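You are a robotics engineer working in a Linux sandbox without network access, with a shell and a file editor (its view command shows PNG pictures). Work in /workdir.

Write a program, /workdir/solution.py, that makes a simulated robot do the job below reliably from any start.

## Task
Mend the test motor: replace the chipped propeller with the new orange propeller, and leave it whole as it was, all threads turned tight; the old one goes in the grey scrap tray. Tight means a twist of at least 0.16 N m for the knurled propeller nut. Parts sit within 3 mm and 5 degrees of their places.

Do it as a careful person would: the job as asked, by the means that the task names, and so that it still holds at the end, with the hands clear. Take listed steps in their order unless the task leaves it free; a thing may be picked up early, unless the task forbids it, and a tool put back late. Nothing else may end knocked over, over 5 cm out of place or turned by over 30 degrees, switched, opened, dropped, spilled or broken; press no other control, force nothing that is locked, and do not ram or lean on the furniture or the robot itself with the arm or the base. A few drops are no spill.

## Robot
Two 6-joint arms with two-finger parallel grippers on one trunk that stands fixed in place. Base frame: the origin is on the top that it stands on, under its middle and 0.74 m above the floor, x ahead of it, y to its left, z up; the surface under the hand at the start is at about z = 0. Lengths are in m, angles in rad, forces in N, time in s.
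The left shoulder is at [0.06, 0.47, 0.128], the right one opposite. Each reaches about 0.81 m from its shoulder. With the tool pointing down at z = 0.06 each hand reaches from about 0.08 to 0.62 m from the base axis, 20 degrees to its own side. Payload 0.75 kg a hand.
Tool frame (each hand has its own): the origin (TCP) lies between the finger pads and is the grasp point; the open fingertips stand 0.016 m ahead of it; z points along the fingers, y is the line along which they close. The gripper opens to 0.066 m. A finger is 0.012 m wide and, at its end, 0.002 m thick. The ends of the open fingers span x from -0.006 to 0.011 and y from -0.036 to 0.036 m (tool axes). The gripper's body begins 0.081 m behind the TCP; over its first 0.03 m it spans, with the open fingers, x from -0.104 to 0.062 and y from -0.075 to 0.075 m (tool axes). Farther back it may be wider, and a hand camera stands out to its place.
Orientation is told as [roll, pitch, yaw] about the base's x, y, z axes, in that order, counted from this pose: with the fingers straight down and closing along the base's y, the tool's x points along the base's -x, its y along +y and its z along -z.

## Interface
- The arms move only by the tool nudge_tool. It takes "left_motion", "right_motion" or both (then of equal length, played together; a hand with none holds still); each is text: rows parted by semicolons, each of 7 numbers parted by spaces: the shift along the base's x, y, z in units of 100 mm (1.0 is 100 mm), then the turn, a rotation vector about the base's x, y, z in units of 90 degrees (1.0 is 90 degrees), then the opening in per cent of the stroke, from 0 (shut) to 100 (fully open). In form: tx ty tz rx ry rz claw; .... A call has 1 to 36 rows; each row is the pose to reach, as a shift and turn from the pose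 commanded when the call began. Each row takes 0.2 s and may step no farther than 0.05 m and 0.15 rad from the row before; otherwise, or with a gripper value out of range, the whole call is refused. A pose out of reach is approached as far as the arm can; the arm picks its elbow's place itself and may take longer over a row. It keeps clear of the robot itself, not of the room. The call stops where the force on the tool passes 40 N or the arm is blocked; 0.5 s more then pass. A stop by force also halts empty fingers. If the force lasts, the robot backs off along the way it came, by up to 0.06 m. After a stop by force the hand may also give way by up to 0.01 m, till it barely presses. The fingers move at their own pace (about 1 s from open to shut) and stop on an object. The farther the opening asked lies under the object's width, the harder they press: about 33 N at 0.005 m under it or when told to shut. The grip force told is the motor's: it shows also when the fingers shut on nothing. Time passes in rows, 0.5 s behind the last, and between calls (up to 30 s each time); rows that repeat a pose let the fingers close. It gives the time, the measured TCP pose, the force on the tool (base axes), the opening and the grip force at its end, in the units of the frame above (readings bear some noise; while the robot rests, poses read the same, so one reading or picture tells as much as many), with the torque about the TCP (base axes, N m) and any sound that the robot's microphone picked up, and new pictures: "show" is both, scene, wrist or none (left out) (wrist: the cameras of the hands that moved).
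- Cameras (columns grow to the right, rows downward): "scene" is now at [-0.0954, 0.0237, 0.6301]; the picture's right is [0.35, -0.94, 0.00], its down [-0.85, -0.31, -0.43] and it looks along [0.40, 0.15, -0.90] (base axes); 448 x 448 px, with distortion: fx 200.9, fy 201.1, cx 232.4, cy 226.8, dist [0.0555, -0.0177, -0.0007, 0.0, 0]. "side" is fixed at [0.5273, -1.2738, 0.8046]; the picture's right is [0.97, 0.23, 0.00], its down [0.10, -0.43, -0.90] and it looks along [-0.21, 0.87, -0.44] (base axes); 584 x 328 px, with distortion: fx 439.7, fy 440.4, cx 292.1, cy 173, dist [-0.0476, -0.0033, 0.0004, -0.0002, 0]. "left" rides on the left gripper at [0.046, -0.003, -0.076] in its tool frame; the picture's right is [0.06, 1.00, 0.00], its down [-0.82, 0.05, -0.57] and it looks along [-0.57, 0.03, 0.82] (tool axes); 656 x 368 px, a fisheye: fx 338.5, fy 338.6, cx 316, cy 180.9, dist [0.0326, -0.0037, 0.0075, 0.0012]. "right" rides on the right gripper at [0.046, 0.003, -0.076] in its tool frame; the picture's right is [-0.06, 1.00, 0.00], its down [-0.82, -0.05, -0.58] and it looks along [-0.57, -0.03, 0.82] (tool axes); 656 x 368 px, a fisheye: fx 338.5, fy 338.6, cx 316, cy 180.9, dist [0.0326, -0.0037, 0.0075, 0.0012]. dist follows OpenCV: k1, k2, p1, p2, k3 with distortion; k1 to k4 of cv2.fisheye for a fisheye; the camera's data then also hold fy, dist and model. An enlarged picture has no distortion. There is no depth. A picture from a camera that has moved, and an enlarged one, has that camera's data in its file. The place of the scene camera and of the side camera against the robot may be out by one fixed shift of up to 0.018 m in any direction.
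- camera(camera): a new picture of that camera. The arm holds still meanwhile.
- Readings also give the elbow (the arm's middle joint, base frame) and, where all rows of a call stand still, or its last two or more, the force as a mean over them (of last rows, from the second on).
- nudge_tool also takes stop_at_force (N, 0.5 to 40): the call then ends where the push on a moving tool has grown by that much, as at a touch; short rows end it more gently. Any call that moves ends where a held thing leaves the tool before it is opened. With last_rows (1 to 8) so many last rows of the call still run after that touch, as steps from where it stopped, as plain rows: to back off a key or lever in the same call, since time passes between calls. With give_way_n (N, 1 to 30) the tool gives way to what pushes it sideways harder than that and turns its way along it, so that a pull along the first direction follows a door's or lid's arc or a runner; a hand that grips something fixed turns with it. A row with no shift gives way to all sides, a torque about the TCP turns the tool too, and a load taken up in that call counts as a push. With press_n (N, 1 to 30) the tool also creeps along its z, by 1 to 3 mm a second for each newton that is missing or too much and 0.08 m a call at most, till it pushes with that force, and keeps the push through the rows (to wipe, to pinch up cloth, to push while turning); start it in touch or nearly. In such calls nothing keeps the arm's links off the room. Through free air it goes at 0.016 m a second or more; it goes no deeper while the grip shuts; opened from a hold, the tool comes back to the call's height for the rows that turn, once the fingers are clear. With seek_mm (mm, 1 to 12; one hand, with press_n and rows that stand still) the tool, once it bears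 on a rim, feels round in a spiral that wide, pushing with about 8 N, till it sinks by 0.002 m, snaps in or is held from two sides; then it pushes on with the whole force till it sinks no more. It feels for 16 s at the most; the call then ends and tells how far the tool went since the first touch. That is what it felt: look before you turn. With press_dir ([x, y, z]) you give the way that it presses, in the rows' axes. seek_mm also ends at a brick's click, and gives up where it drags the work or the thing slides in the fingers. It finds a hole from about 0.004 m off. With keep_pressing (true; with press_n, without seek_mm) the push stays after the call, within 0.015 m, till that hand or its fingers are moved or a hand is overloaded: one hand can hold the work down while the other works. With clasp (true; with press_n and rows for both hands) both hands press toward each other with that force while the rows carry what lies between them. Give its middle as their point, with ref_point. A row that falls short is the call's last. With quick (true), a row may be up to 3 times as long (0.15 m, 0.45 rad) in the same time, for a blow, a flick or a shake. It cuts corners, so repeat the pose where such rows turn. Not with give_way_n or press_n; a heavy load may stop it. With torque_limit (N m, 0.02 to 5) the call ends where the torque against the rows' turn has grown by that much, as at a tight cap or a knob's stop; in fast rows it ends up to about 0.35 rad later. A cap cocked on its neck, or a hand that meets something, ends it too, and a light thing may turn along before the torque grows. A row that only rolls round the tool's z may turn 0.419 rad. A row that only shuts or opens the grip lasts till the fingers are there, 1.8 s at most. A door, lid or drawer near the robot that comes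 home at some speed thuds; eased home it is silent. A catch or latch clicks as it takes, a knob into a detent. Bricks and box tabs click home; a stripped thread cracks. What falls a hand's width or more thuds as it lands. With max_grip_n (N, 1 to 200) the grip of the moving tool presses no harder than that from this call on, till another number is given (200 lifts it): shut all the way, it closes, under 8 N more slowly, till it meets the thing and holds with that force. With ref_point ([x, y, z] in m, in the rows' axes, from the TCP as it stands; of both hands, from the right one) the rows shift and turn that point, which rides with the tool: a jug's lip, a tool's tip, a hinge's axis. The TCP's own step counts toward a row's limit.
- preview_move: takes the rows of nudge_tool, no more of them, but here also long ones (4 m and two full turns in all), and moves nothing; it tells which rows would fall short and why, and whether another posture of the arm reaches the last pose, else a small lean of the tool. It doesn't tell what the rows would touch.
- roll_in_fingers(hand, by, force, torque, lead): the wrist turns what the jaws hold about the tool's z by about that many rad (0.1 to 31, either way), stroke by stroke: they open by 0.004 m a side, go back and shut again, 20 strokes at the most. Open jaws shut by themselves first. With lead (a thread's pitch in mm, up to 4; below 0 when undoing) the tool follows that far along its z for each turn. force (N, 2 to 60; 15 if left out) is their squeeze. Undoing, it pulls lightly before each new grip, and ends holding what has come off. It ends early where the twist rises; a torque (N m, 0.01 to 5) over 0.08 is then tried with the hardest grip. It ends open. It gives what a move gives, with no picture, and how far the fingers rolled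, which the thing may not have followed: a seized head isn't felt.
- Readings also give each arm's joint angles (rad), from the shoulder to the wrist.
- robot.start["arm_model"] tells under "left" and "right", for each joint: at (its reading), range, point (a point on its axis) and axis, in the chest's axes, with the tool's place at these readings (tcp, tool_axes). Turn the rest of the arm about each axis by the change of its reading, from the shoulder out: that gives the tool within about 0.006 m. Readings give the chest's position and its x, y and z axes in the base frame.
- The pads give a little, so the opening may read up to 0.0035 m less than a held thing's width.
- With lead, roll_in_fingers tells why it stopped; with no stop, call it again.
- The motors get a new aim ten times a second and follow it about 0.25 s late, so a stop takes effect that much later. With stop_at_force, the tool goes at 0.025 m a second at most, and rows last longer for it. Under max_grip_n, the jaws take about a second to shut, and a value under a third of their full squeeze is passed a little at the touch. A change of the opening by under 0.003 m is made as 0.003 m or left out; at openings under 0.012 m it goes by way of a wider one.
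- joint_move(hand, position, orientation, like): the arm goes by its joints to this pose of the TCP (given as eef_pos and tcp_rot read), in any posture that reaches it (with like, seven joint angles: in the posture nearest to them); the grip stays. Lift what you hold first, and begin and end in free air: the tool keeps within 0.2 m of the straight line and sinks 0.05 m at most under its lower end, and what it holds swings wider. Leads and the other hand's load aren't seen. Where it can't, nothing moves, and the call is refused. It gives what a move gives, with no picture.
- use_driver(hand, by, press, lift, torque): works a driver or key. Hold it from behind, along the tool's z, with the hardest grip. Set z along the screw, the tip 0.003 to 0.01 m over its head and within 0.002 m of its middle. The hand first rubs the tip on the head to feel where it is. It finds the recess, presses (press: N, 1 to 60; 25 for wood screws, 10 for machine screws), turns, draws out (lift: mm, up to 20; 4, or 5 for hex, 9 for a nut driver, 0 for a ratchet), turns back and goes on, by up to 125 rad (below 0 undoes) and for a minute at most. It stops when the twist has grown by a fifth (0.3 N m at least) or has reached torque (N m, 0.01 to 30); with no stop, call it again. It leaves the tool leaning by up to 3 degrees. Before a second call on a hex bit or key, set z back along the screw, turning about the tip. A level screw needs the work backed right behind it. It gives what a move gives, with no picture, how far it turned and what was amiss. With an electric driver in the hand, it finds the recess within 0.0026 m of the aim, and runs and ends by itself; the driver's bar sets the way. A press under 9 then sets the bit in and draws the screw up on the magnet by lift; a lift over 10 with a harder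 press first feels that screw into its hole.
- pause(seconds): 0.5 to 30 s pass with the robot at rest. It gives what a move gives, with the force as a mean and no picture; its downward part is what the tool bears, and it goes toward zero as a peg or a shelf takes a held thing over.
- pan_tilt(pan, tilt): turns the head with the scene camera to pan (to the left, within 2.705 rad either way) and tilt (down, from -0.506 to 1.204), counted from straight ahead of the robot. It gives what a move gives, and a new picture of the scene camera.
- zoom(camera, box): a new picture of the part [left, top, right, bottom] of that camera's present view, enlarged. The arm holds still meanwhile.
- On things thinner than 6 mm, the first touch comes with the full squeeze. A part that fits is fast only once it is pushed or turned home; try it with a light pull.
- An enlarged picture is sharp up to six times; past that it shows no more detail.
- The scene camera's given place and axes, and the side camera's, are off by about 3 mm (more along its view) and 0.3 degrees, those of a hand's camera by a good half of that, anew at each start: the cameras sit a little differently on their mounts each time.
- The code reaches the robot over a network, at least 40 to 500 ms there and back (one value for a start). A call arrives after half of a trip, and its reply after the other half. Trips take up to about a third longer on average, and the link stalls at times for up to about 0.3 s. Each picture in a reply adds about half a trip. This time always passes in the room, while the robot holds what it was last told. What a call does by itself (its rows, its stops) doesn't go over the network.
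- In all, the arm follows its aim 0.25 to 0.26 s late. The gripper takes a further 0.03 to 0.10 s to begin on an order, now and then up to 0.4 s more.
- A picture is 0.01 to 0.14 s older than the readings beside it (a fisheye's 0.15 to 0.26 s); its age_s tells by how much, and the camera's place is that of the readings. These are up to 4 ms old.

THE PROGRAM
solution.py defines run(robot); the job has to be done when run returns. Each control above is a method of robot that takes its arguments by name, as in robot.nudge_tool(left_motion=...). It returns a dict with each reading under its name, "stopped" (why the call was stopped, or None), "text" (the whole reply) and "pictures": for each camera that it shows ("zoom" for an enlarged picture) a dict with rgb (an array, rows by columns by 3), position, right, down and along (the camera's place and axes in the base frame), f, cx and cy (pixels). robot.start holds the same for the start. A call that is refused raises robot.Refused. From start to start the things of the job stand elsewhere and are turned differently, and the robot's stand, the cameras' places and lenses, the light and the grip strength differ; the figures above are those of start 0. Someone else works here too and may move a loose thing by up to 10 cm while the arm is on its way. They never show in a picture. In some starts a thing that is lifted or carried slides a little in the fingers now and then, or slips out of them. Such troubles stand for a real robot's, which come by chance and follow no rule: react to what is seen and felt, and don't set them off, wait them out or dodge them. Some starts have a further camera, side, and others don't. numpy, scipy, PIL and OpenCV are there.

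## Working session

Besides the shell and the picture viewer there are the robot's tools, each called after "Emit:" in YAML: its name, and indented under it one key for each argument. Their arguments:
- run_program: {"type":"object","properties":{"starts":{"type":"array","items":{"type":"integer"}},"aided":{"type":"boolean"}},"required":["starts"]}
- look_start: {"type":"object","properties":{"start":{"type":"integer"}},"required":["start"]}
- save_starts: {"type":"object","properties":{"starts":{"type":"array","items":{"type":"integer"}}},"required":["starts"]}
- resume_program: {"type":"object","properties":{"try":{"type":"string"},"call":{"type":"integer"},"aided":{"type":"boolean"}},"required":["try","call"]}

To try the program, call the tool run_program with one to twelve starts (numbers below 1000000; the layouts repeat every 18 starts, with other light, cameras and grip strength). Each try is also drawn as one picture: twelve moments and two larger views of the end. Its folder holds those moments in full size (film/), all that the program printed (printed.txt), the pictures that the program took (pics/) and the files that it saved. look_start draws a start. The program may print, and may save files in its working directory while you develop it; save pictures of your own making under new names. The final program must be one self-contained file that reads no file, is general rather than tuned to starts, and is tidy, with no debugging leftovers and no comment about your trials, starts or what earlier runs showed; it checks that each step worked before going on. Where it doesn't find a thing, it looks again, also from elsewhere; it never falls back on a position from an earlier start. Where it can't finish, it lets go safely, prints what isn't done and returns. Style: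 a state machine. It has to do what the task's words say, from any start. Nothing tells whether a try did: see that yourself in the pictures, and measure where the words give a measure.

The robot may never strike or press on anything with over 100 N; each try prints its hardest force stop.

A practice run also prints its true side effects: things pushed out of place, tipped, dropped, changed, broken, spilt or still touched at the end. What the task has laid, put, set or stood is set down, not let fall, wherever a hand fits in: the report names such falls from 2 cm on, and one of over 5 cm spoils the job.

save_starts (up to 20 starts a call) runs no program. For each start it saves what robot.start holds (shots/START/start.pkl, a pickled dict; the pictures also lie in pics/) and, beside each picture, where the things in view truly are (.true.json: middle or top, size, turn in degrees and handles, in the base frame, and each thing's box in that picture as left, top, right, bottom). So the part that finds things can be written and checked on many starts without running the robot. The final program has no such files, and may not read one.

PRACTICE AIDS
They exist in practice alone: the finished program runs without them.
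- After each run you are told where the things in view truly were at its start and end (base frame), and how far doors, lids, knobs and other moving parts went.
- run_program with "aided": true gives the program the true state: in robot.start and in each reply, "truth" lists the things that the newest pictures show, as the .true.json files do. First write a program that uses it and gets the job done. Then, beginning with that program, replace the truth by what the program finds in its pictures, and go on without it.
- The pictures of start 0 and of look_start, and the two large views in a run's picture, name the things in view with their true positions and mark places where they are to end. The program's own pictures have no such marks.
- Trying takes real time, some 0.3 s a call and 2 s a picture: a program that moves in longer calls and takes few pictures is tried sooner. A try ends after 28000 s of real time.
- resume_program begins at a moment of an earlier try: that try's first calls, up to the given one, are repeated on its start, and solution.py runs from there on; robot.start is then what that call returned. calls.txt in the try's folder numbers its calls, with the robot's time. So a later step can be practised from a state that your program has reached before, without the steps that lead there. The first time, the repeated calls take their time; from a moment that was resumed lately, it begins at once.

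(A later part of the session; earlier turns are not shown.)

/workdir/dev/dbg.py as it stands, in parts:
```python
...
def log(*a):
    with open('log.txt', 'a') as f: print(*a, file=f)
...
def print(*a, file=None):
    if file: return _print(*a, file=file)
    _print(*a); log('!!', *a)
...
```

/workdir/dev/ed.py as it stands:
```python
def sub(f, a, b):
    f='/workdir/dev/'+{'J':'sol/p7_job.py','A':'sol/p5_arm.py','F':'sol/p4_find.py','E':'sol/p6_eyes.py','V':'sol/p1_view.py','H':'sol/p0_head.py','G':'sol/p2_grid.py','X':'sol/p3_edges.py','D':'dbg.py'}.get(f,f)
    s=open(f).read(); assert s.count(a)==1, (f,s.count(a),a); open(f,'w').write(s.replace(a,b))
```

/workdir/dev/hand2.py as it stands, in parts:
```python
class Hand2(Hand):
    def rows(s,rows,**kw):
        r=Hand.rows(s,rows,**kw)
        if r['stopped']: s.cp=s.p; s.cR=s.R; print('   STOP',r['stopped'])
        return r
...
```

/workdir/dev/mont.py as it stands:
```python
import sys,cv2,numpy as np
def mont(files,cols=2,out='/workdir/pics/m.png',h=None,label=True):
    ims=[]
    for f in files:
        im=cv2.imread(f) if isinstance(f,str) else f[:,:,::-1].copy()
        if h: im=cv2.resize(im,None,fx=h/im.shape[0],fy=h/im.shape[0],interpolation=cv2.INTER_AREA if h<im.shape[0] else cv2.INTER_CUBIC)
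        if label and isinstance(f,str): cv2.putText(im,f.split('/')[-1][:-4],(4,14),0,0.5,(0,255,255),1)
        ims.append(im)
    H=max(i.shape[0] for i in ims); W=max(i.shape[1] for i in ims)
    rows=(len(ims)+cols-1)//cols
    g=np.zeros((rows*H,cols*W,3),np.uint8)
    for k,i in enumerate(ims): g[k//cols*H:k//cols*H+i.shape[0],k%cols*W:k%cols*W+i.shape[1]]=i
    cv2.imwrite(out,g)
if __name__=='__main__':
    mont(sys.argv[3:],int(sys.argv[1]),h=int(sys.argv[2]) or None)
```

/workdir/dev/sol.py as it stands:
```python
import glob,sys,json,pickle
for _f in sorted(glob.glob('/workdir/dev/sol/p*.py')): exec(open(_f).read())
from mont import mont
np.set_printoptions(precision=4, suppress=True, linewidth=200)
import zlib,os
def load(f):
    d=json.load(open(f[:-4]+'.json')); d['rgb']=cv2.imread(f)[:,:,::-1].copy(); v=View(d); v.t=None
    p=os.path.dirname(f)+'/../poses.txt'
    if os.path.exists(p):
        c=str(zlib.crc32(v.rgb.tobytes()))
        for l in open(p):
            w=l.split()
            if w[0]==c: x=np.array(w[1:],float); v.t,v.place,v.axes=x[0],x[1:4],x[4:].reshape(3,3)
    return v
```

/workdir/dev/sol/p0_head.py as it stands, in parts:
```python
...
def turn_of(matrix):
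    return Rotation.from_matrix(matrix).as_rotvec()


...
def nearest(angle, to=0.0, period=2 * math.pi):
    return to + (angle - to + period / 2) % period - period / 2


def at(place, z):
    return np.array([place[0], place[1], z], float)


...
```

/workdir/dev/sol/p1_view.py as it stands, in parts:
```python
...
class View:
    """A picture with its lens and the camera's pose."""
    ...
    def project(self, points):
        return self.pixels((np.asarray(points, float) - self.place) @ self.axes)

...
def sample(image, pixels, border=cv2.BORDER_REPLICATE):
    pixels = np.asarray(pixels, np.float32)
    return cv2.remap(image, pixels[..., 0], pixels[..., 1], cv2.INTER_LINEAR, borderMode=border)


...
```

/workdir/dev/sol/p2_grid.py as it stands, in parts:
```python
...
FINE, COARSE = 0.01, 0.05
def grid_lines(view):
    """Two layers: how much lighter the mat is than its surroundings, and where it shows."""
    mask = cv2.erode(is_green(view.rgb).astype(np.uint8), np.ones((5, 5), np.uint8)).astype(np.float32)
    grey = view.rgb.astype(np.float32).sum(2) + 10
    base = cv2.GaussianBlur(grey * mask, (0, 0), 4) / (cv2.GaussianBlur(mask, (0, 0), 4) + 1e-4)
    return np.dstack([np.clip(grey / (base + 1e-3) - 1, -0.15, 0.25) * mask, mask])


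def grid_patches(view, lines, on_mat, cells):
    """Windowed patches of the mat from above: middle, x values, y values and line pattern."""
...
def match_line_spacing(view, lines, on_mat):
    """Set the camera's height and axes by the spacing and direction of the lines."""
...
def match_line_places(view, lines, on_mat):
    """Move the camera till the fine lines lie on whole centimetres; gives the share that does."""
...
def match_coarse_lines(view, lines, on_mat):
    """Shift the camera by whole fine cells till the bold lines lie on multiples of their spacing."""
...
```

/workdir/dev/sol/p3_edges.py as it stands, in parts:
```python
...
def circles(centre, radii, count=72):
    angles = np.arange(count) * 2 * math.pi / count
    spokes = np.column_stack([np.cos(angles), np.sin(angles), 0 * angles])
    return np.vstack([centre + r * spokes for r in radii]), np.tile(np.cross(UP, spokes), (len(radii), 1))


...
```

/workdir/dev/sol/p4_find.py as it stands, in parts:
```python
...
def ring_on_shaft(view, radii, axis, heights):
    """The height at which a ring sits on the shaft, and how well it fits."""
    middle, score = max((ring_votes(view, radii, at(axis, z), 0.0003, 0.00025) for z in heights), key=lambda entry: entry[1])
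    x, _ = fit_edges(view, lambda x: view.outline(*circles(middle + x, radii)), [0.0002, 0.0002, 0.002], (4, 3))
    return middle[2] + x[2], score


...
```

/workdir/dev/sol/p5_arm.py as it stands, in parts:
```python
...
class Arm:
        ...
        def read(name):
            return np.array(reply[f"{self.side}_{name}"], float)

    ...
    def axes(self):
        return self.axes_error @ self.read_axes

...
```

View /workdir/pics/m.png

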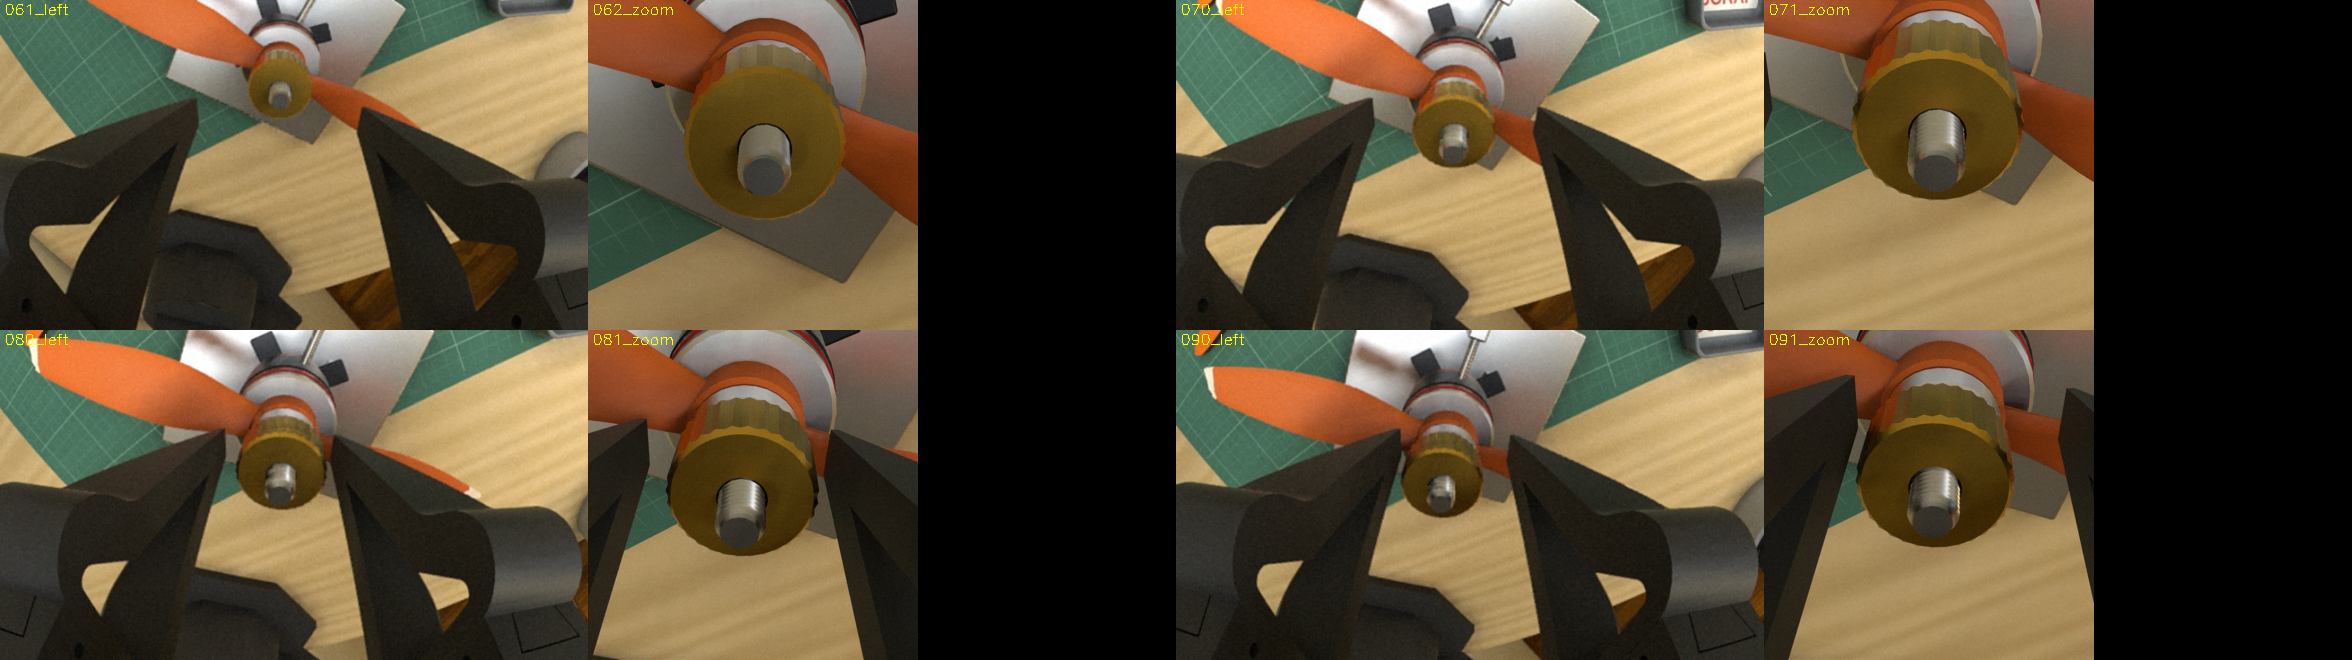

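```bash
cd /workdir/dev; cat > t_reg.py <<'EOF'
exec(open('/workdir/dev/sol.py').read())
import re,time,collections
for r in sys.argv[1:]:
    r=os.path.basename(r)
    txt=open(f'../runs/{r}/log.txt').read()
    mat=np.array(re.findall(r'[-\d.]+',re.findall(r'mat \[(.*)\]',txt)[1]),float).reshape(2,2)/1000
    on=lambda x,y:(x>mat[0,0])&(x<mat[1,0])&(y>mat[0,1])&(y<mat[1,1])
    prev=None; rows=[]
    for f in sorted(glob.glob(f'../runs/{r}/pics/*_left.png'), key=lambda f:int(os.path.basename(f).split('_')[0])):
        v=load(f)
        if v.t is None: continue
        d=json.load(open(f[:-4]+'.json')); d['rgb']=v.rgb; raw=View(d)
        err=(v.place-raw.place, v.axes@raw.axes.T)
        if prev:
            p,a=v.place,v.axes
            v.place,v.axes=raw.place+prev[0],prev[1]@raw.axes
            lines=grid_lines(v); n=len(list(grid_patches(v,lines,on,36)))
            p0,a0=v.place,v.axes
            sh=[match_line_places(v,lines,on) for _ in range(3)][-1]
            rows.append((v.t,n,sh,(p-p0)[2]*1000,np.degrees(np.linalg.norm(turn_of(a@a0.T))),(v.place-p)[2]*1000,np.degrees(np.linalg.norm(turn_of(a@v.axes.T)))))
        prev=err
    R=np.array(rows); print(r,len(R),'patches min/med',R[:,1].min(),np.median(R[:,1]),'|dz| 90%',np.percentile(abs(R[:,3]),90).round(1),'dang 90%',np.percentile(R[:,4],90).round(2))
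    for x in R[(abs(R[:,3])>2)|(R[:,4]>1.5)|(R[:,2]<0.8)|(abs(R[:,5])>0.6)|(R[:,6]>0.3)]: print('     t %.1f n %d share %.2f | step dz %.1f ang %.1f | direct-full dz %.1f ang %.2f'%tuple(x))
EOF
(python3 t_reg.py ../runs/039* ../runs/040_start{6,8} > /tmp/a.txt &  python3 t_reg.py ../runs/040_start{9,1?} > /tmp/b.txt; wait; cat /tmp/a.txt /tmp/b.txt)
```

```text
039_start11 56 patches min/med 46.0 116.0 |dz| 90% 3.6 dang 90% 1.43
     t 49.1 n 121 share 0.67 | step dz 3.8 ang 1.4 | direct-full dz 0.9 ang 1.32
     t 67.4 n 101 share 0.96 | step dz -2.6 ang 1.4 | direct-full dz 0.0 ang 0.00
     t 241.7 n 103 share 0.54 | step dz 3.5 ang 1.5 | direct-full dz 2.2 ang 2.35
     t 265.4 n 126 share 0.94 | step dz -3.7 ang 1.5 | direct-full dz 0.0 ang 0.00
     t 311.6 n 99 share 0.91 | step dz 3.6 ang 1.1 | direct-full dz -0.0 ang 0.00
     t 328.4 n 79 share 0.99 | step dz -2.7 ang 1.2 | direct-full dz -0.0 ang 0.00
     t 372.4 n 149 share 0.52 | step dz 4.1 ang 1.5 | direct-full dz 3.5 ang 2.59
     t 395.3 n 101 share 1.00 | step dz -3.9 ang 1.6 | direct-full dz 0.0 ang 0.00
     t 589.8 n 195 share 0.95 | step dz 4.2 ang 1.5 | direct-full dz 0.0 ang 0.00
     t 614.0 n 82 share 0.99 | step dz -3.9 ang 1.6 | direct-full dz 0.0 ang 0.00
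039_start3 56 patches min/med 49.0 79.0 |dz| 90% 1.7 dang 90% 1.23
     t 326.3 n 82 share 0.96 | step dz 2.5 ang 1.6 | direct-full dz 0.1 ang 0.02
     t 348.4 n 56 share 0.96 | step dz 0.1 ang 1.8 | direct-full dz 0.2 ang 0.04
     t 384.4 n 167 share 0.96 | step dz 2.3 ang 1.2 | direct-full dz 0.0 ang 0.00
     t 436.9 n 169 share 0.93 | step dz 2.2 ang 1.1 | direct-full dz 0.0 ang 0.00
039_start4 58 patches min/med 66.0 121.0 |dz| 90% 1.5 dang 90% 0.92
     t 231.0 n 90 share 0.96 | step dz -3.4 ang 0.8 | direct-full dz -0.0 ang 0.00
     t 254.1 n 125 share 0.96 | step dz 3.3 ang 1.0 | direct-full dz 0.0 ang 0.00
     t 457.3 n 158 share 0.97 | step dz -3.1 ang 0.8 | direct-full dz -0.0 ang 0.02
     t 480.9 n 106 share 0.96 | step dz 2.3 ang 1.0 | direct-full dz 0.0 ang 0.01
039_start5 56 patches min/med 38.0 133.0 |dz| 90% 2.1 dang 90% 1.65
     t 44.7 n 108 share 0.99 | step dz 0.4 ang 1.6 | direct-full dz 0.0 ang 0.00
     t 68.6 n 161 share 0.92 | step dz 2.2 ang 1.9 | direct-full dz -0.8 ang 0.18
     t 194.7 n 162 share 0.95 | step dz -2.0 ang 0.3 | direct-full dz 0.0 ang 0.00
     t 226.7 n 145 share 0.38 | step dz -0.0 ang 1.6 | direct-full dz 0.3 ang 1.83
     t 255.9 n 117 share 0.61 | step dz 3.6 ang 1.7 | direct-full dz 1.2 ang 1.29
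     t 281.2 n 151 share 0.28 | step dz -3.5 ang 2.0 | direct-full dz 3.0 ang 1.66
     t 331.5 n 190 share 0.95 | step dz 2.5 ang 1.5 | direct-full dz -0.0 ang 0.00
     t 349.3 n 104 share 0.34 | step dz -1.0 ang 2.2 | direct-full dz 0.7 ang 2.10
     t 390.5 n 172 share 0.58 | step dz 3.4 ang 1.7 | direct-full dz 1.4 ang 1.45
     t 413.9 n 128 share 0.33 | step dz -3.0 ang 2.2 | direct-full dz 3.6 ang 2.41
     t 460.1 n 142 share 0.98 | step dz 0.5 ang 1.6 | direct-full dz -0.0 ang 0.00
     t 625.9 n 130 share 0.40 | step dz 0.4 ang 1.6 | direct-full dz -1.1 ang 2.30
039_start7 59 patches min/med 56.0 123.0 |dz| 90% 4.3 dang 90% 2.73
     t 43.3 n 118 share 0.47 | step dz 4.0 ang 2.7 | direct-full dz -4.1 ang 1.99
     t 60.6 n 150 share 0.34 | step dz -3.5 ang 3.1 | direct-full dz 2.3 ang 2.80
     t 187.2 n 98 share 0.50 | step dz 3.2 ang 2.8 | direct-full dz -1.1 ang 3.03
     t 204.4 n 109 share 0.44 | step dz -2.3 ang 3.1 | direct-full dz 0.6 ang 3.13
     t 230.4 n 119 share 0.57 | step dz -6.3 ang 1.5 | direct-full dz 2.2 ang 1.98
     t 253.1 n 103 share 0.42 | step dz 5.8 ang 1.8 | direct-full dz -4.6 ang 2.32
     t 282.5 n 56 share 0.54 | step dz -7.7 ang 2.2 | direct-full dz 8.2 ang 2.12
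     t 303.1 n 138 share 0.37 | step dz 5.7 ang 3.2 | direct-full dz -9.0 ang 3.83
     t 324.6 n 128 share 0.40 | step dz 2.0 ang 2.6 | direct-full dz -3.4 ang 3.25
     t 360.5 n 138 share 0.96 | step dz -5.8 ang 1.8 | direct-full dz 0.0 ang 0.00
     t 406.5 n 125 share 0.49 | step dz 5.4 ang 1.9 | direct-full dz -6.8 ang 1.26
     t 437.4 n 147 share 0.40 | step dz 2.8 ang 2.8 | direct-full dz 0.4 ang 3.50
     t 455.5 n 141 share 0.39 | step dz -1.8 ang 3.0 | direct-full dz -0.1 ang 3.48
     t 618.0 n 123 share 0.98 | step dz 3.4 ang 0.7 | direct-full dz 0.0 ang 0.00
     t 626.4 n 161 share 0.93 | step dz 4.0 ang 2.7 | direct-full dz -0.1 ang 0.03
     t 647.1 n 126 share 0.43 | step dz -3.0 ang 2.7 | direct-full dz 0.3 ang 2.88
039_start9 48 patches min/med 14.0 134.0 |dz| 90% 0.7 dang 90% 0.76
     t 337.6 n 14 share 0.82 | step dz 1.8 ang 1.8 | direct-full dz 1.2 ang 0.82
     t 367.6 n 37 share 0.89 | step dz -2.7 ang 2.1 | direct-full dz -0.0 ang 0.02
     t 394.9 n 121 share 0.97 | step dz 2.2 ang 1.0 | direct-full dz 0.0 ang 0.00
040_start6 56 patches min/med 31.0 106.0 |dz| 90% 1.0 dang 90% 0.73
     t 270.8 n 112 share 0.91 | step dz -2.3 ang 1.0 | direct-full dz -0.0 ang 0.00
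     t 291.1 n 141 share 0.94 | step dz 2.2 ang 1.0 | direct-full dz 0.0 ang 0.00
040_start8 38 patches min/med 48.0 120.0 |dz| 90% 0.8 dang 90% 0.72
040_start9 59 patches min/med 13.0 136.0 |dz| 90% 1.0 dang 90% 0.72
     t 296.4 n 13 share 0.80 | step dz 0.1 ang 0.0 | direct-full dz 0.4 ang 0.98
     t 361.0 n 115 share 0.98 | step dz 2.2 ang 1.0 | direct-full dz 0.0 ang 0.00
040_start10 56 patches min/med 48.0 116.0 |dz| 90% 2.6 dang 90% 0.55
     t 231.3 n 105 share 0.94 | step dz 2.1 ang 0.4 | direct-full dz -0.0 ang 0.00
     t 256.3 n 116 share 0.96 | step dz -2.7 ang 0.3 | direct-full dz 0.0 ang 0.00
     t 282.6 n 79 share 0.95 | step dz -2.4 ang 0.7 | direct-full dz -0.0 ang 0.00
     t 285.9 n 48 share 0.80 | step dz -0.3 ang 0.2 | direct-full dz 0.0 ang 0.01
     t 305.2 n 107 share 0.94 | step dz 3.0 ang 0.6 | direct-full dz 0.0 ang 0.00
     t 335.9 n 81 share 0.88 | step dz -3.9 ang 0.4 | direct-full dz 0.0 ang 0.00
     t 361.0 n 127 share 0.92 | step dz 3.5 ang 0.2 | direct-full dz -0.0 ang 0.00
     t 425.6 n 138 share 0.93 | step dz -3.1 ang 0.6 | direct-full dz 0.0 ang 0.00
     t 445.1 n 110 share 0.91 | step dz 2.4 ang 0.6 | direct-full dz 0.0 ang 0.00
     t 486.8 n 128 share 0.96 | step dz 2.3 ang 0.3 | direct-full dz 0.0 ang 0.00
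     t 512.5 n 119 share 0.94 | step dz -2.8 ang 0.3 | direct-full dz -0.0 ang 0.00
040_start12 56 patches min/med 36.0 112.5 |dz| 90% 3.8 dang 90% 2.7
     t 44.5 n 114 share 0.88 | step dz -0.1 ang 2.0 | direct-full dz -0.0 ang 0.00
     t 65.3 n 142 share 0.38 | step dz -3.0 ang 2.5 | direct-full dz 1.7 ang 2.08
     t 186.5 n 93 share 0.97 | step dz 3.9 ang 0.3 | direct-full dz 0.0 ang 0.00
     t 204.6 n 124 share 0.91 | step dz 1.3 ang 1.7 | direct-full dz -0.0 ang 0.00
     t 221.9 n 101 share 0.55 | step dz -0.9 ang 2.1 | direct-full dz -3.2 ang 2.59
     t 247.4 n 85 share 0.42 | step dz -6.5 ang 2.9 | direct-full dz 2.9 ang 3.47
     t 270.9 n 90 share 0.29 | step dz 6.3 ang 3.1 | direct-full dz -6.1 ang 3.43
     t 297.0 n 46 share 0.96 | step dz 1.9 ang 2.3 | direct-full dz 0.0 ang 0.01
     t 318.3 n 125 share 0.39 | step dz -5.0 ang 4.8 | direct-full dz 2.0 ang 3.38
     t 336.8 n 70 share 0.41 | step dz 3.7 ang 3.5 | direct-full dz -3.8 ang 2.46
     t 375.7 n 105 share 0.50 | step dz -6.4 ang 3.0 | direct-full dz 1.0 ang 3.61
     t 397.6 n 82 share 0.48 | step dz 6.7 ang 3.5 | direct-full dz -16.5 ang 3.61
     t 426.3 n 160 share 0.96 | step dz 1.6 ang 1.8 | direct-full dz 0.0 ang 0.00
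     t 444.3 n 89 share 0.93 | step dz -0.5 ang 1.9 | direct-full dz -0.0 ang 0.02
     t 592.3 n 169 share 0.94 | step dz 0.3 ang 1.7 | direct-full dz -0.0 ang 0.00
     t 612.8 n 71 share 0.50 | step dz 0.7 ang 2.5 | direct-full dz -4.1 ang 2.83
040_start13 56 patches min/med 54.0 98.0 |dz| 90% 2.0 dang 90% 1.08
     t 220.1 n 106 share 0.94 | step dz 2.8 ang 1.1 | direct-full dz -0.0 ang 0.00
     t 243.2 n 107 share 0.96 | step dz -2.4 ang 1.2 | direct-full dz -0.0 ang 0.00
     t 315.8 n 69 share 0.62 | step dz -0.3 ang 1.4 | direct-full dz 2.0 ang 1.35
     t 441.1 n 128 share 0.95 | step dz 2.6 ang 1.1 | direct-full dz 0.0 ang 0.00
     t 464.0 n 77 share 0.98 | step dz -2.3 ang 1.3 | direct-full dz -0.0 ang 0.01
     t 620.4 n 213 share 0.96 | step dz 2.4 ang 0.9 | direct-full dz 0.0 ang 0.00
040_start14 56 patches min/med 50.0 107.5 |dz| 90% 4.3 dang 90% 1.48
     t 88.5 n 130 share 0.99 | step dz 3.2 ang 1.1 | direct-full dz 0.0 ang 0.00
     t 229.7 n 86 share 0.90 | step dz -4.7 ang 0.2 | direct-full dz -0.0 ang 0.00
     t 255.4 n 98 share 0.97 | step dz 5.1 ang 1.4 | direct-full dz 0.0 ang 0.00
     t 279.1 n 80 share 0.90 | step dz -4.0 ang 1.5 | direct-full dz -0.1 ang 0.05
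     t 308.4 n 104 share 0.64 | step dz -2.3 ang 1.6 | direct-full dz -2.0 ang 2.32
     t 332.5 n 76 share 0.95 | step dz 2.1 ang 1.7 | direct-full dz -0.0 ang 0.00
     t 368.0 n 59 share 0.95 | step dz 3.1 ang 1.3 | direct-full dz -0.0 ang 0.00
     t 398.7 n 149 share 0.94 | step dz -4.9 ang 1.9 | direct-full dz -0.0 ang 0.00
     t 422.0 n 72 share 0.93 | step dz 2.2 ang 1.5 | direct-full dz -0.1 ang 0.08
     t 460.2 n 159 share 0.95 | step dz -0.9 ang 1.9 | direct-full dz -0.0 ang 0.01
     t 482.0 n 68 share 0.61 | step dz 1.9 ang 2.2 | direct-full dz -11.9 ang 4.02
     t 527.2 n 131 share 0.96 | step dz 5.5 ang 1.4 | direct-full dz -0.0 ang 0.00
     t 554.0 n 65 share 0.98 | step dz -4.7 ang 1.1 | direct-full dz -0.0 ang 0.03
     t 600.6 n 161 share 0.98 | step dz 4.3 ang 0.2 | direct-full dz 0.0 ang 0.00
     t 751.3 n 81 share 0.94 | step dz -4.3 ang 0.3 | direct-full dz 0.0 ang 0.00
     t 765.3 n 200 share 0.96 | step dz 2.5 ang 1.0 | direct-full dz 0.0 ang 0.00
040_start15 50 patches min/med 33.0 114.5 |dz| 90% 1.6 dang 90% 0.82
     t 353.2 n 107 share 0.92 | step dz 2.3 ang 0.7 | direct-full dz 0.0 ang 0.00
     t 387.1 n 53 share 0.60 | step dz -1.1 ang 0.0 | direct-full dz 2.4 ang 0.80
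     t 391.5 n 33 share 0.66 | step dz 1.5 ang 1.2 | direct-full dz 1.9 ang 1.14
     t 414.0 n 142 share 0.95 | step dz -3.4 ang 2.0 | direct-full dz -0.0 ang 0.01
     t 496.8 n 153 share 0.89 | step dz -2.0 ang 0.9 | direct-full dz 0.0 ang 0.00
040_start16 56 patches min/med 46.0 102.0 |dz| 90% 2.8 dang 90% 1.41
     t 52.8 n 122 share 0.96 | step dz -2.7 ang 0.5 | direct-full dz 0.0 ang 0.00
     t 76.7 n 124 share 0.97 | step dz 4.3 ang 0.6 | direct-full dz 0.0 ang 0.00
     t 288.3 n 94 share 0.70 | step dz -2.1 ang 1.5 | direct-full dz -2.2 ang 2.00
     t 315.4 n 106 share 0.95 | step dz 3.3 ang 1.3 | direct-full dz 0.0 ang 0.00
     t 376.3 n 149 share 0.96 | step dz -3.9 ang 1.7 | direct-full dz -0.0 ang 0.01
     t 403.0 n 89 share 0.91 | step dz 4.3 ang 1.0 | direct-full dz 0.0 ang 0.00
     t 448.6 n 154 share 0.55 | step dz -2.1 ang 1.6 | direct-full dz -2.3 ang 1.73
     t 477.7 n 108 share 0.93 | step dz 3.0 ang 1.7 | direct-full dz -0.1 ang 0.04
     t 553.3 n 111 share 0.92 | step dz 1.6 ang 1.6 | direct-full dz -0.0 ang 0.01
     t 722.6 n 203 share 0.94 | step dz -2.7 ang 0.4 | direct-full dz 0.0 ang 0.00
     t 752.3 n 102 share 0.90 | step dz 2.9 ang 0.5 | direct-full dz -0.0 ang 0.00
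040_start17 59 patches min/med 39.0 110.0 |dz| 90% 1.1 dang 90% 0.83
     t 69.2 n 43 share 0.99 | step dz 5.0 ang 1.2 | direct-full dz -5.2 ang 1.21
     t 80.7 n 39 share 0.82 | step dz -5.1 ang 1.2 | direct-full dz 5.7 ang 1.31
```

```bash
cd /workdir/dev; python3 - <<'EOF'
from ed import sub
sub('G', '''    """Correct a view's pose by the grid; where that fails, it stays as it was."""
    place, axes, lines = view.place, view.axes, grid_lines(view)
    if all(match_line_spacing(view, lines, on_mat) for _ in range(2)):
        share = [match_line_places(view, lines, on_mat) for _ in range(3)][-1]
        if share > 0.75:
            match_coarse_lines(view, lines, on_mat)
            view.place = at(nearest(view.place[:2], place[:2], COARSE), view.place[2])
            return True
    view.place, view.axes = place, axes
    return False
''', '''    """Correct a view's pose by the grid, at once or by way of the lines' spacing; else it stays as it was."""
    place, axes, lines = view.place, view.axes, grid_lines(view)
    best, pose = 0.78, None
    for rounds in (0, 2):
        view.place, view.axes = place, axes
        if best < 0.92 and all(match_line_spacing(view, lines, on_mat) for _ in range(rounds)):
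            share = [match_line_places(view, lines, on_mat) for _ in range(3)][-1]
            if share > best:
                best, pose = share, (view.place, view.axes)
    view.place, view.axes = pose or (place, axes)
    if pose:
        match_coarse_lines(view, lines, on_mat)
        view.place = at(nearest(view.place[:2], place[:2], COARSE), view.place[2])
    return pose is not None
''')
sub('G', "if len(patches) < 6:", "if len(patches) < 25:")
EOF
cat > t_shaft.py <<'EOF'
exec(open('/workdir/dev/sol.py').read())
import re,time,collections
out=collections.defaultdict(list)
PS={'prop':((0.0074,0.0111),0.089),'washer':((0.0043,0.0105),0.097),'nut':((0.0043,0.012),0.119)}
for r in sys.argv[1:]:
    r=os.path.basename(r)
    L=open(f'../runs/{r}/log.txt').read().split('\n')
    V={}
    for f in sorted(glob.glob(f'../runs/{r}/pics/*_zoom.png')):
        v=load(f)
        if v.t is not None: V[v.t]=v
    for l in L:
        w=l.split()
        if not w: continue
        if w[0]=='==': st=w[3]; name='prop' if 'propeller [' in l[:60] else w[4] if len(w)>4 else ''; n=0
        if w[0]=='look': t=float(w[1])
        if w[0]=='tip' and name in PS and st in('TAKE_OFF','PUT_ON'):
            n+=1
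            if st=='PUT_ON' and n==1 or t not in V: continue
            axis=np.array(re.findall(r'[-\d.]+',l)[:2],float)/1000; v=V[t]
            for h,(rad,z) in PS.items():
                hh,s=ring_on_shaft(v,rad,axis,z+np.arange(-0.002,0.0045,0.0005))
                px=v.project(circles(at(axis,hh),(0.0055,0.006,0.0066) if h=='prop' else (0.0055,0.0075,0.0095),36)[0]); rgb=sample(v.rgb,px[None])[0].astype(float)+4
                out[name,h].append((round(s,2),round((hh-z)*1000,1),np.median(rgb[:,1]/rgb[:,0]),np.median(rgb[:,2]/rgb[:,1]),r,t))
for k in sorted(out):
    a=np.array([x[:4] for x in out[k]]); print(k,len(a),'score',np.percentile(a[:,0],[0,10,50,90,100]).round(2),'dz',a[:,1].min(),a[:,1].max(),'g/r',a[:,2].min().round(2),a[:,2].max().round(2),'b/g',a[:,3].min().round(2),a[:,3].max().round(2))
EOF
python3 t_shaft.py ../runs/039* ../runs/040_start{6,9,10,12,13,14,16,17}
```

```text
('nut', 'nut') 27 score [0.81 0.83 0.88 0.9  0.93] dz -1.0 0.5 g/r 0.73 0.84 b/g 0.22 0.38
('nut', 'prop') 27 score [0.11 0.15 0.24 0.28 0.3 ] dz -2.8 5.6 g/r 0.73 0.83 b/g 0.26 0.39
('nut', 'washer') 27 score [0.04 0.1  0.16 0.25 0.31] dz -3.0 4.0 g/r 0.75 0.84 b/g 0.29 0.39
('prop', 'nut') 38 score [0.14 0.18 0.22 0.28 0.36] dz -2.5 1.3 g/r 0.78 0.98 b/g 0.71 0.9
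('prop', 'prop') 38 score [0.74 0.76 0.79 0.85 0.87] dz 0.8 2.2 g/r 0.45 0.63 b/g 0.27 0.74
('prop', 'washer') 38 score [0.31 0.38 0.5  0.6  0.69] dz -2.9 4.2 g/r 0.86 0.98 b/g 0.71 0.92
('washer', 'nut') 27 score [0.12 0.14 0.21 0.28 0.38] dz -2.2 1.4 g/r 0.91 1.01 b/g 0.81 1.0
('washer', 'prop') 27 score [0.25 0.27 0.3  0.39 0.47] dz -2.4 5.2 g/r 0.94 1.03 b/g 0.89 1.03
('washer', 'washer') 27 score [0.43 0.48 0.56 0.66 0.73] dz -0.5 4.3 g/r 0.95 1.04 b/g 0.85 1.03
```

```bash
cd /workdir; ls shots | head -30; python3 - <<'EOF'
import json,glob
for s in sorted(glob.glob('/workdir/shots/*'), key=lambda s:int(s.split('/')[-1]))[:18]:
    seen={}
    for f in glob.glob(s+'/pics/*.true.json'):
        d=json.load(open(f)); d=d if isinstance(d,list) else d.get('things') or d
        for o in d:
            if o['name'] in('leaflet','motor test stand') or 'mat' in o['name']: seen[o['name']]=o
    print(s.split('/')[-1], {k:(v.get('centre'),v.get('size'),v.get('yaw')) for k,v in seen.items()})
EOF
grep -h "stance" runs/039*/log.txt runs/040*/log.txt | awk 'NR%2==0' | cut -c1-120
```

```text
0
1
10
11
12
13
14
15
16
17
2
3
4
5
6
7
8
9
0 {'motor test stand': ([0.325, 0.084, 0.061], [0.13, 0.13, 0.122], -130.0), 'leaflet': ([0.573, 0.118, 0.133], [0.42, 0.193, 0.265], -95.0)}
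1 {'motor test stand': ([0.273, 0.125, 0.061], [0.13, 0.13, 0.122], -114.0)}
2 {'motor test stand': ([0.376, 0.106, 0.061], [0.13, 0.13, 0.122], -44.0), 'leaflet': ([0.593, 0.125, 0.133], [0.42, 0.193, 0.265], -91.0)}
3 {'motor test stand': ([0.255, 0.153, 0.061], [0.13, 0.13, 0.122], -86.0)}
4 {'motor test stand': ([0.431, 0.086, 0.061], [0.13, 0.13, 0.122], -88.0), 'leaflet': ([0.636, -0.004, 0.133], [0.42, 0.193, 0.265], -87.0)}
5 {'motor test stand': ([0.388, 0.048, 0.061], [0.13, 0.13, 0.122], -82.0), 'leaflet': ([0.597, 0.072, 0.133], [0.42, 0.193, 0.265], -92.0)}
6 {'motor test stand': ([0.289, 0.057, 0.061], [0.13, 0.13, 0.122], -107.0), 'leaflet': ([0.629, 0.175, 0.133], [0.42, 0.193, 0.265], -85.0)}
7 {'motor test stand': ([0.315, 0.146, 0.061], [0.13, 0.13, 0.122], -25.0)}
8 {'motor test stand': ([0.369, 0.073, 0.061], [0.13, 0.13, 0.122], -64.0), 'leaflet': ([0.632, 0.106, 0.133], [0.42, 0.193, 0.265], -88.0)}
9 {'motor test stand': ([0.444, 0.046, 0.061], [0.13, 0.13, 0.122], -98.0), 'leaflet': ([0.653, 0.069, 0.133], [0.42, 0.193, 0.265], -90.0)}
10 {'motor test stand': ([0.344, 0.117, 0.061], [0.13, 0.13, 0.122], -66.0), 'leaflet': ([0.566, 0.057, 0.133], [0.42, 0.193, 0.265], -88.0)}
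11 {'motor test stand': ([0.344, 0.16, 0.061], [0.13, 0.13, 0.122], -71.0), 'leaflet': ([0.623, 0.198, 0.133], [0.42, 0.193, 0.265], -91.0)}
12 {'motor test stand': ([0.375, 0.141, 0.061], [0.13, 0.13, 0.122], -92.0), 'leaflet': ([0.629, 0.012, 0.133], [0.42, 0.193, 0.265], -86.0)}
13 {'motor test stand': ([0.326, 0.129, 0.061], [0.13, 0.13, 0.122], -97.0), 'leaflet': ([0.618, 0.117, 0.133], [0.42, 0.193, 0.265], -87.0)}
14 {'motor test stand': ([0.411, 0.073, 0.061], [0.13, 0.13, 0.122], -110.0), 'leaflet': ([0.624, -0.004, 0.133], [0.42, 0.193, 0.265], -88.0)}
15 {'motor test stand': ([0.382, 0.099, 0.061], [0.13, 0.13, 0.122], -67.0), 'leaflet': ([0.618, 0.097, 0.133], [0.42, 0.193, 0.265], -86.0)}
16 {'motor test stand': ([0.348, 0.085, 0.061], [0.13, 0.13, 0.122], -90.0), 'leaflet': ([0.612, 0.149, 0.133], [0.42, 0.193, 0.265], -93.0)}
17 {'motor test stand': ([0.265, 0.255, 0.061], [0.13, 0.13, 0.122], -146.0)}
    stance [109.2   0. ] mount [-1.6  0.9  0.7] 0.91 mat [223. -76. 568. 467.]
    stance [94.2  0. ] mount [ 1.5 -2.3 -4.4] 0.87 mat [ 172. -178.  517.  368.]
    stance [91.9  0. ] mount [1.1 0.1 0.6] 0.86 mat [ 223. -178.  568.  368.]
    stance [106.9   0. ] mount [-0.5  0.1  0.5] 0.86 mat [ 175. -178.  520.  368.]
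    stance [154.9   0. ] mount [ 0.5 -0.5 -1.4] 0.88 mat [ 172. -127.  517.  419.]
    stance [107.4 -10.9] mount [-1.3  0.   2.8] 0.84 mat [ 226. -178.  568.  368.]
    stance [111.1   0. ] mount [-0.8  0.3  2.6] 0.86 mat [ 175. -175.  508.  368.]
    stance [88.4  0. ] mount [ 0.8  1.  -2.2] 0.88 mat [ 223. -178.  571.  368.]
    stance [82.9  0. ] mount [ 0.9 -0.1  0.1] 0.87 mat [ 172. -178.  517.  368.]
    stance [250.3   0. ] mount [-0.9  0.7  0.6] 0.85 mat [ 175. -178.  517.  368.]
    stance [112.9   0. ] mount [-1.3  0.8  0.3] 0.86 mat [ 226. -178.  571.  368.]
    stance [87.3  0. ] mount [ 1.  -0.9 -0.8] 0.88 mat [ 223. -178.  568.  368.]
    stance [34.5  0. ] mount [1.1 1.3 0.8] 0.9 mat [223. -76. 568. 470.]
    stance [41.7  0. ] mount [1.1 1.3 0.8] 0.9 mat [223. -76. 568. 470.]
    stance [72.8  0. ] mount [-1.7 -0.3  1.8] 0.9 mat [ 223. -181.  568.  368.]
    stance [109.8   0. ] mount [ 0.5  2.1 -0.2] 0.85 mat [ 223. -178.  571.  368.]
    stance [104.5 -10.9] mount [-1.3  0.   2.7] 0.84 mat [ 226. -178.  568.  368.]
```

View /workdir/start0/pics/000_side.png

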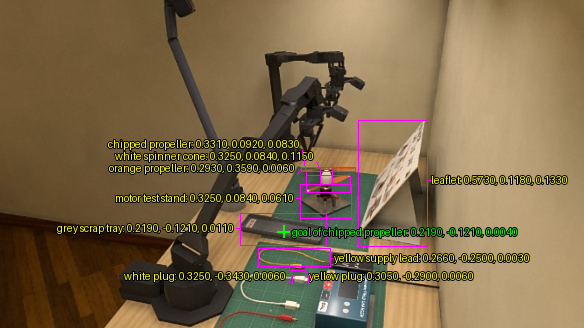

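```bash
cd /workdir/dev; python3 - <<'EOF'
import pickle
s=pickle.load(open('/workdir/shots/0/start.pkl','rb'))
m=s['arm_model']['left']; print({k:v for k,v in m.items() if k in('range','at')})
EOF
grep -h "tilt" /workdir/runs/0{39,40}*/log.txt | awk '{print $NF}' | sort -n | awk '{a[NR]=$1} END{print a[1],a[2],a[3],a[5],a[int(NR*0.05)],a[int(NR/2)],a[int(NR*0.95)],a[NR-4],a[NR-2],a[NR-1],a[NR]}'; grep -h "hold" /workdir/runs/0{39,40}*/log.txt | tr -d '[]' | awk '{k=($4<-20)?"sp":"ring"; print k,$2,$3,$4}' | sort -k1,1 -k2,2n | awk '{n[$1]++; x[$1,n[$1]]=$0} END{for(k in n){for(i=1;i<=4;i++)print x[k,i]; for(i=n[k]-14;i<=n[k];i++) print x[k,i]}}'
```

```text
{'at': [0.64106, -0.16493, 0.0, 1.57533, 0.00244, 1.73765, 0.63966], 'range': [[-3.05433, 3.05433], [-1.81514, 1.22173], [0.0, 0.0], [0.03491, 3.10669], [-3.05433, 3.05433], [-1.8326, 2.19911], [-3.05433, 3.05433]]}
-5.2 -3.1 -2.5 -2.0 -1.6 -0.0 1.1 1.6 2.3 2.6 2.7
sp 0. -1.4 -26.9
sp 0.5 0.5 -27.5
sp 0.7 0. -27.6
sp 1.3 -0.8 -25.8
sp 3.7 -0.7 -28.
sp 3.7 0.8 -27.
sp 3.9 -1.1 -27.9
sp 3.9 1. -28.
sp 4. 0. -28.3
sp 4.1 -0.6 -26.6
sp 4.1 0.5 -28.4
sp 4.6 0.8 -28.2
sp 4.7 0.8 -28.3
sp 4.7 1. -27.7
sp 6.3 0.2 -28.7
sp 10.6 0.5 -25.4
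sp 10.9 0.7 -25.7
sp 13.2 1.4 -26.5
sp 13.4 1.6 -26.6
ring 0.5 -0.4 13.
ring 0.5 0.1 11.8
ring 0.8 -0.4 7.2
ring 0.9 -0.8 5.8
ring 6.2 0.9 6.8
ring 6.2 1.8 6.3
ring 6.4 1.7 8.7
ring 6.5 1. 7.2
ring 7. 1.6 5.7
ring 7.3 1.6 3.9
ring 7.4 1.2 3.
ring 7.5 0.9 3.
ring 7.8 1. 2.5
ring 8.1 1. 7.
ring 8.3 1.2 -2.8
ring 11.1 1.1 -3.9
ring 12. 0.7 -10.
ring 17.7 0.7 -4.9
ring 17.7 0.7 -4.9
```

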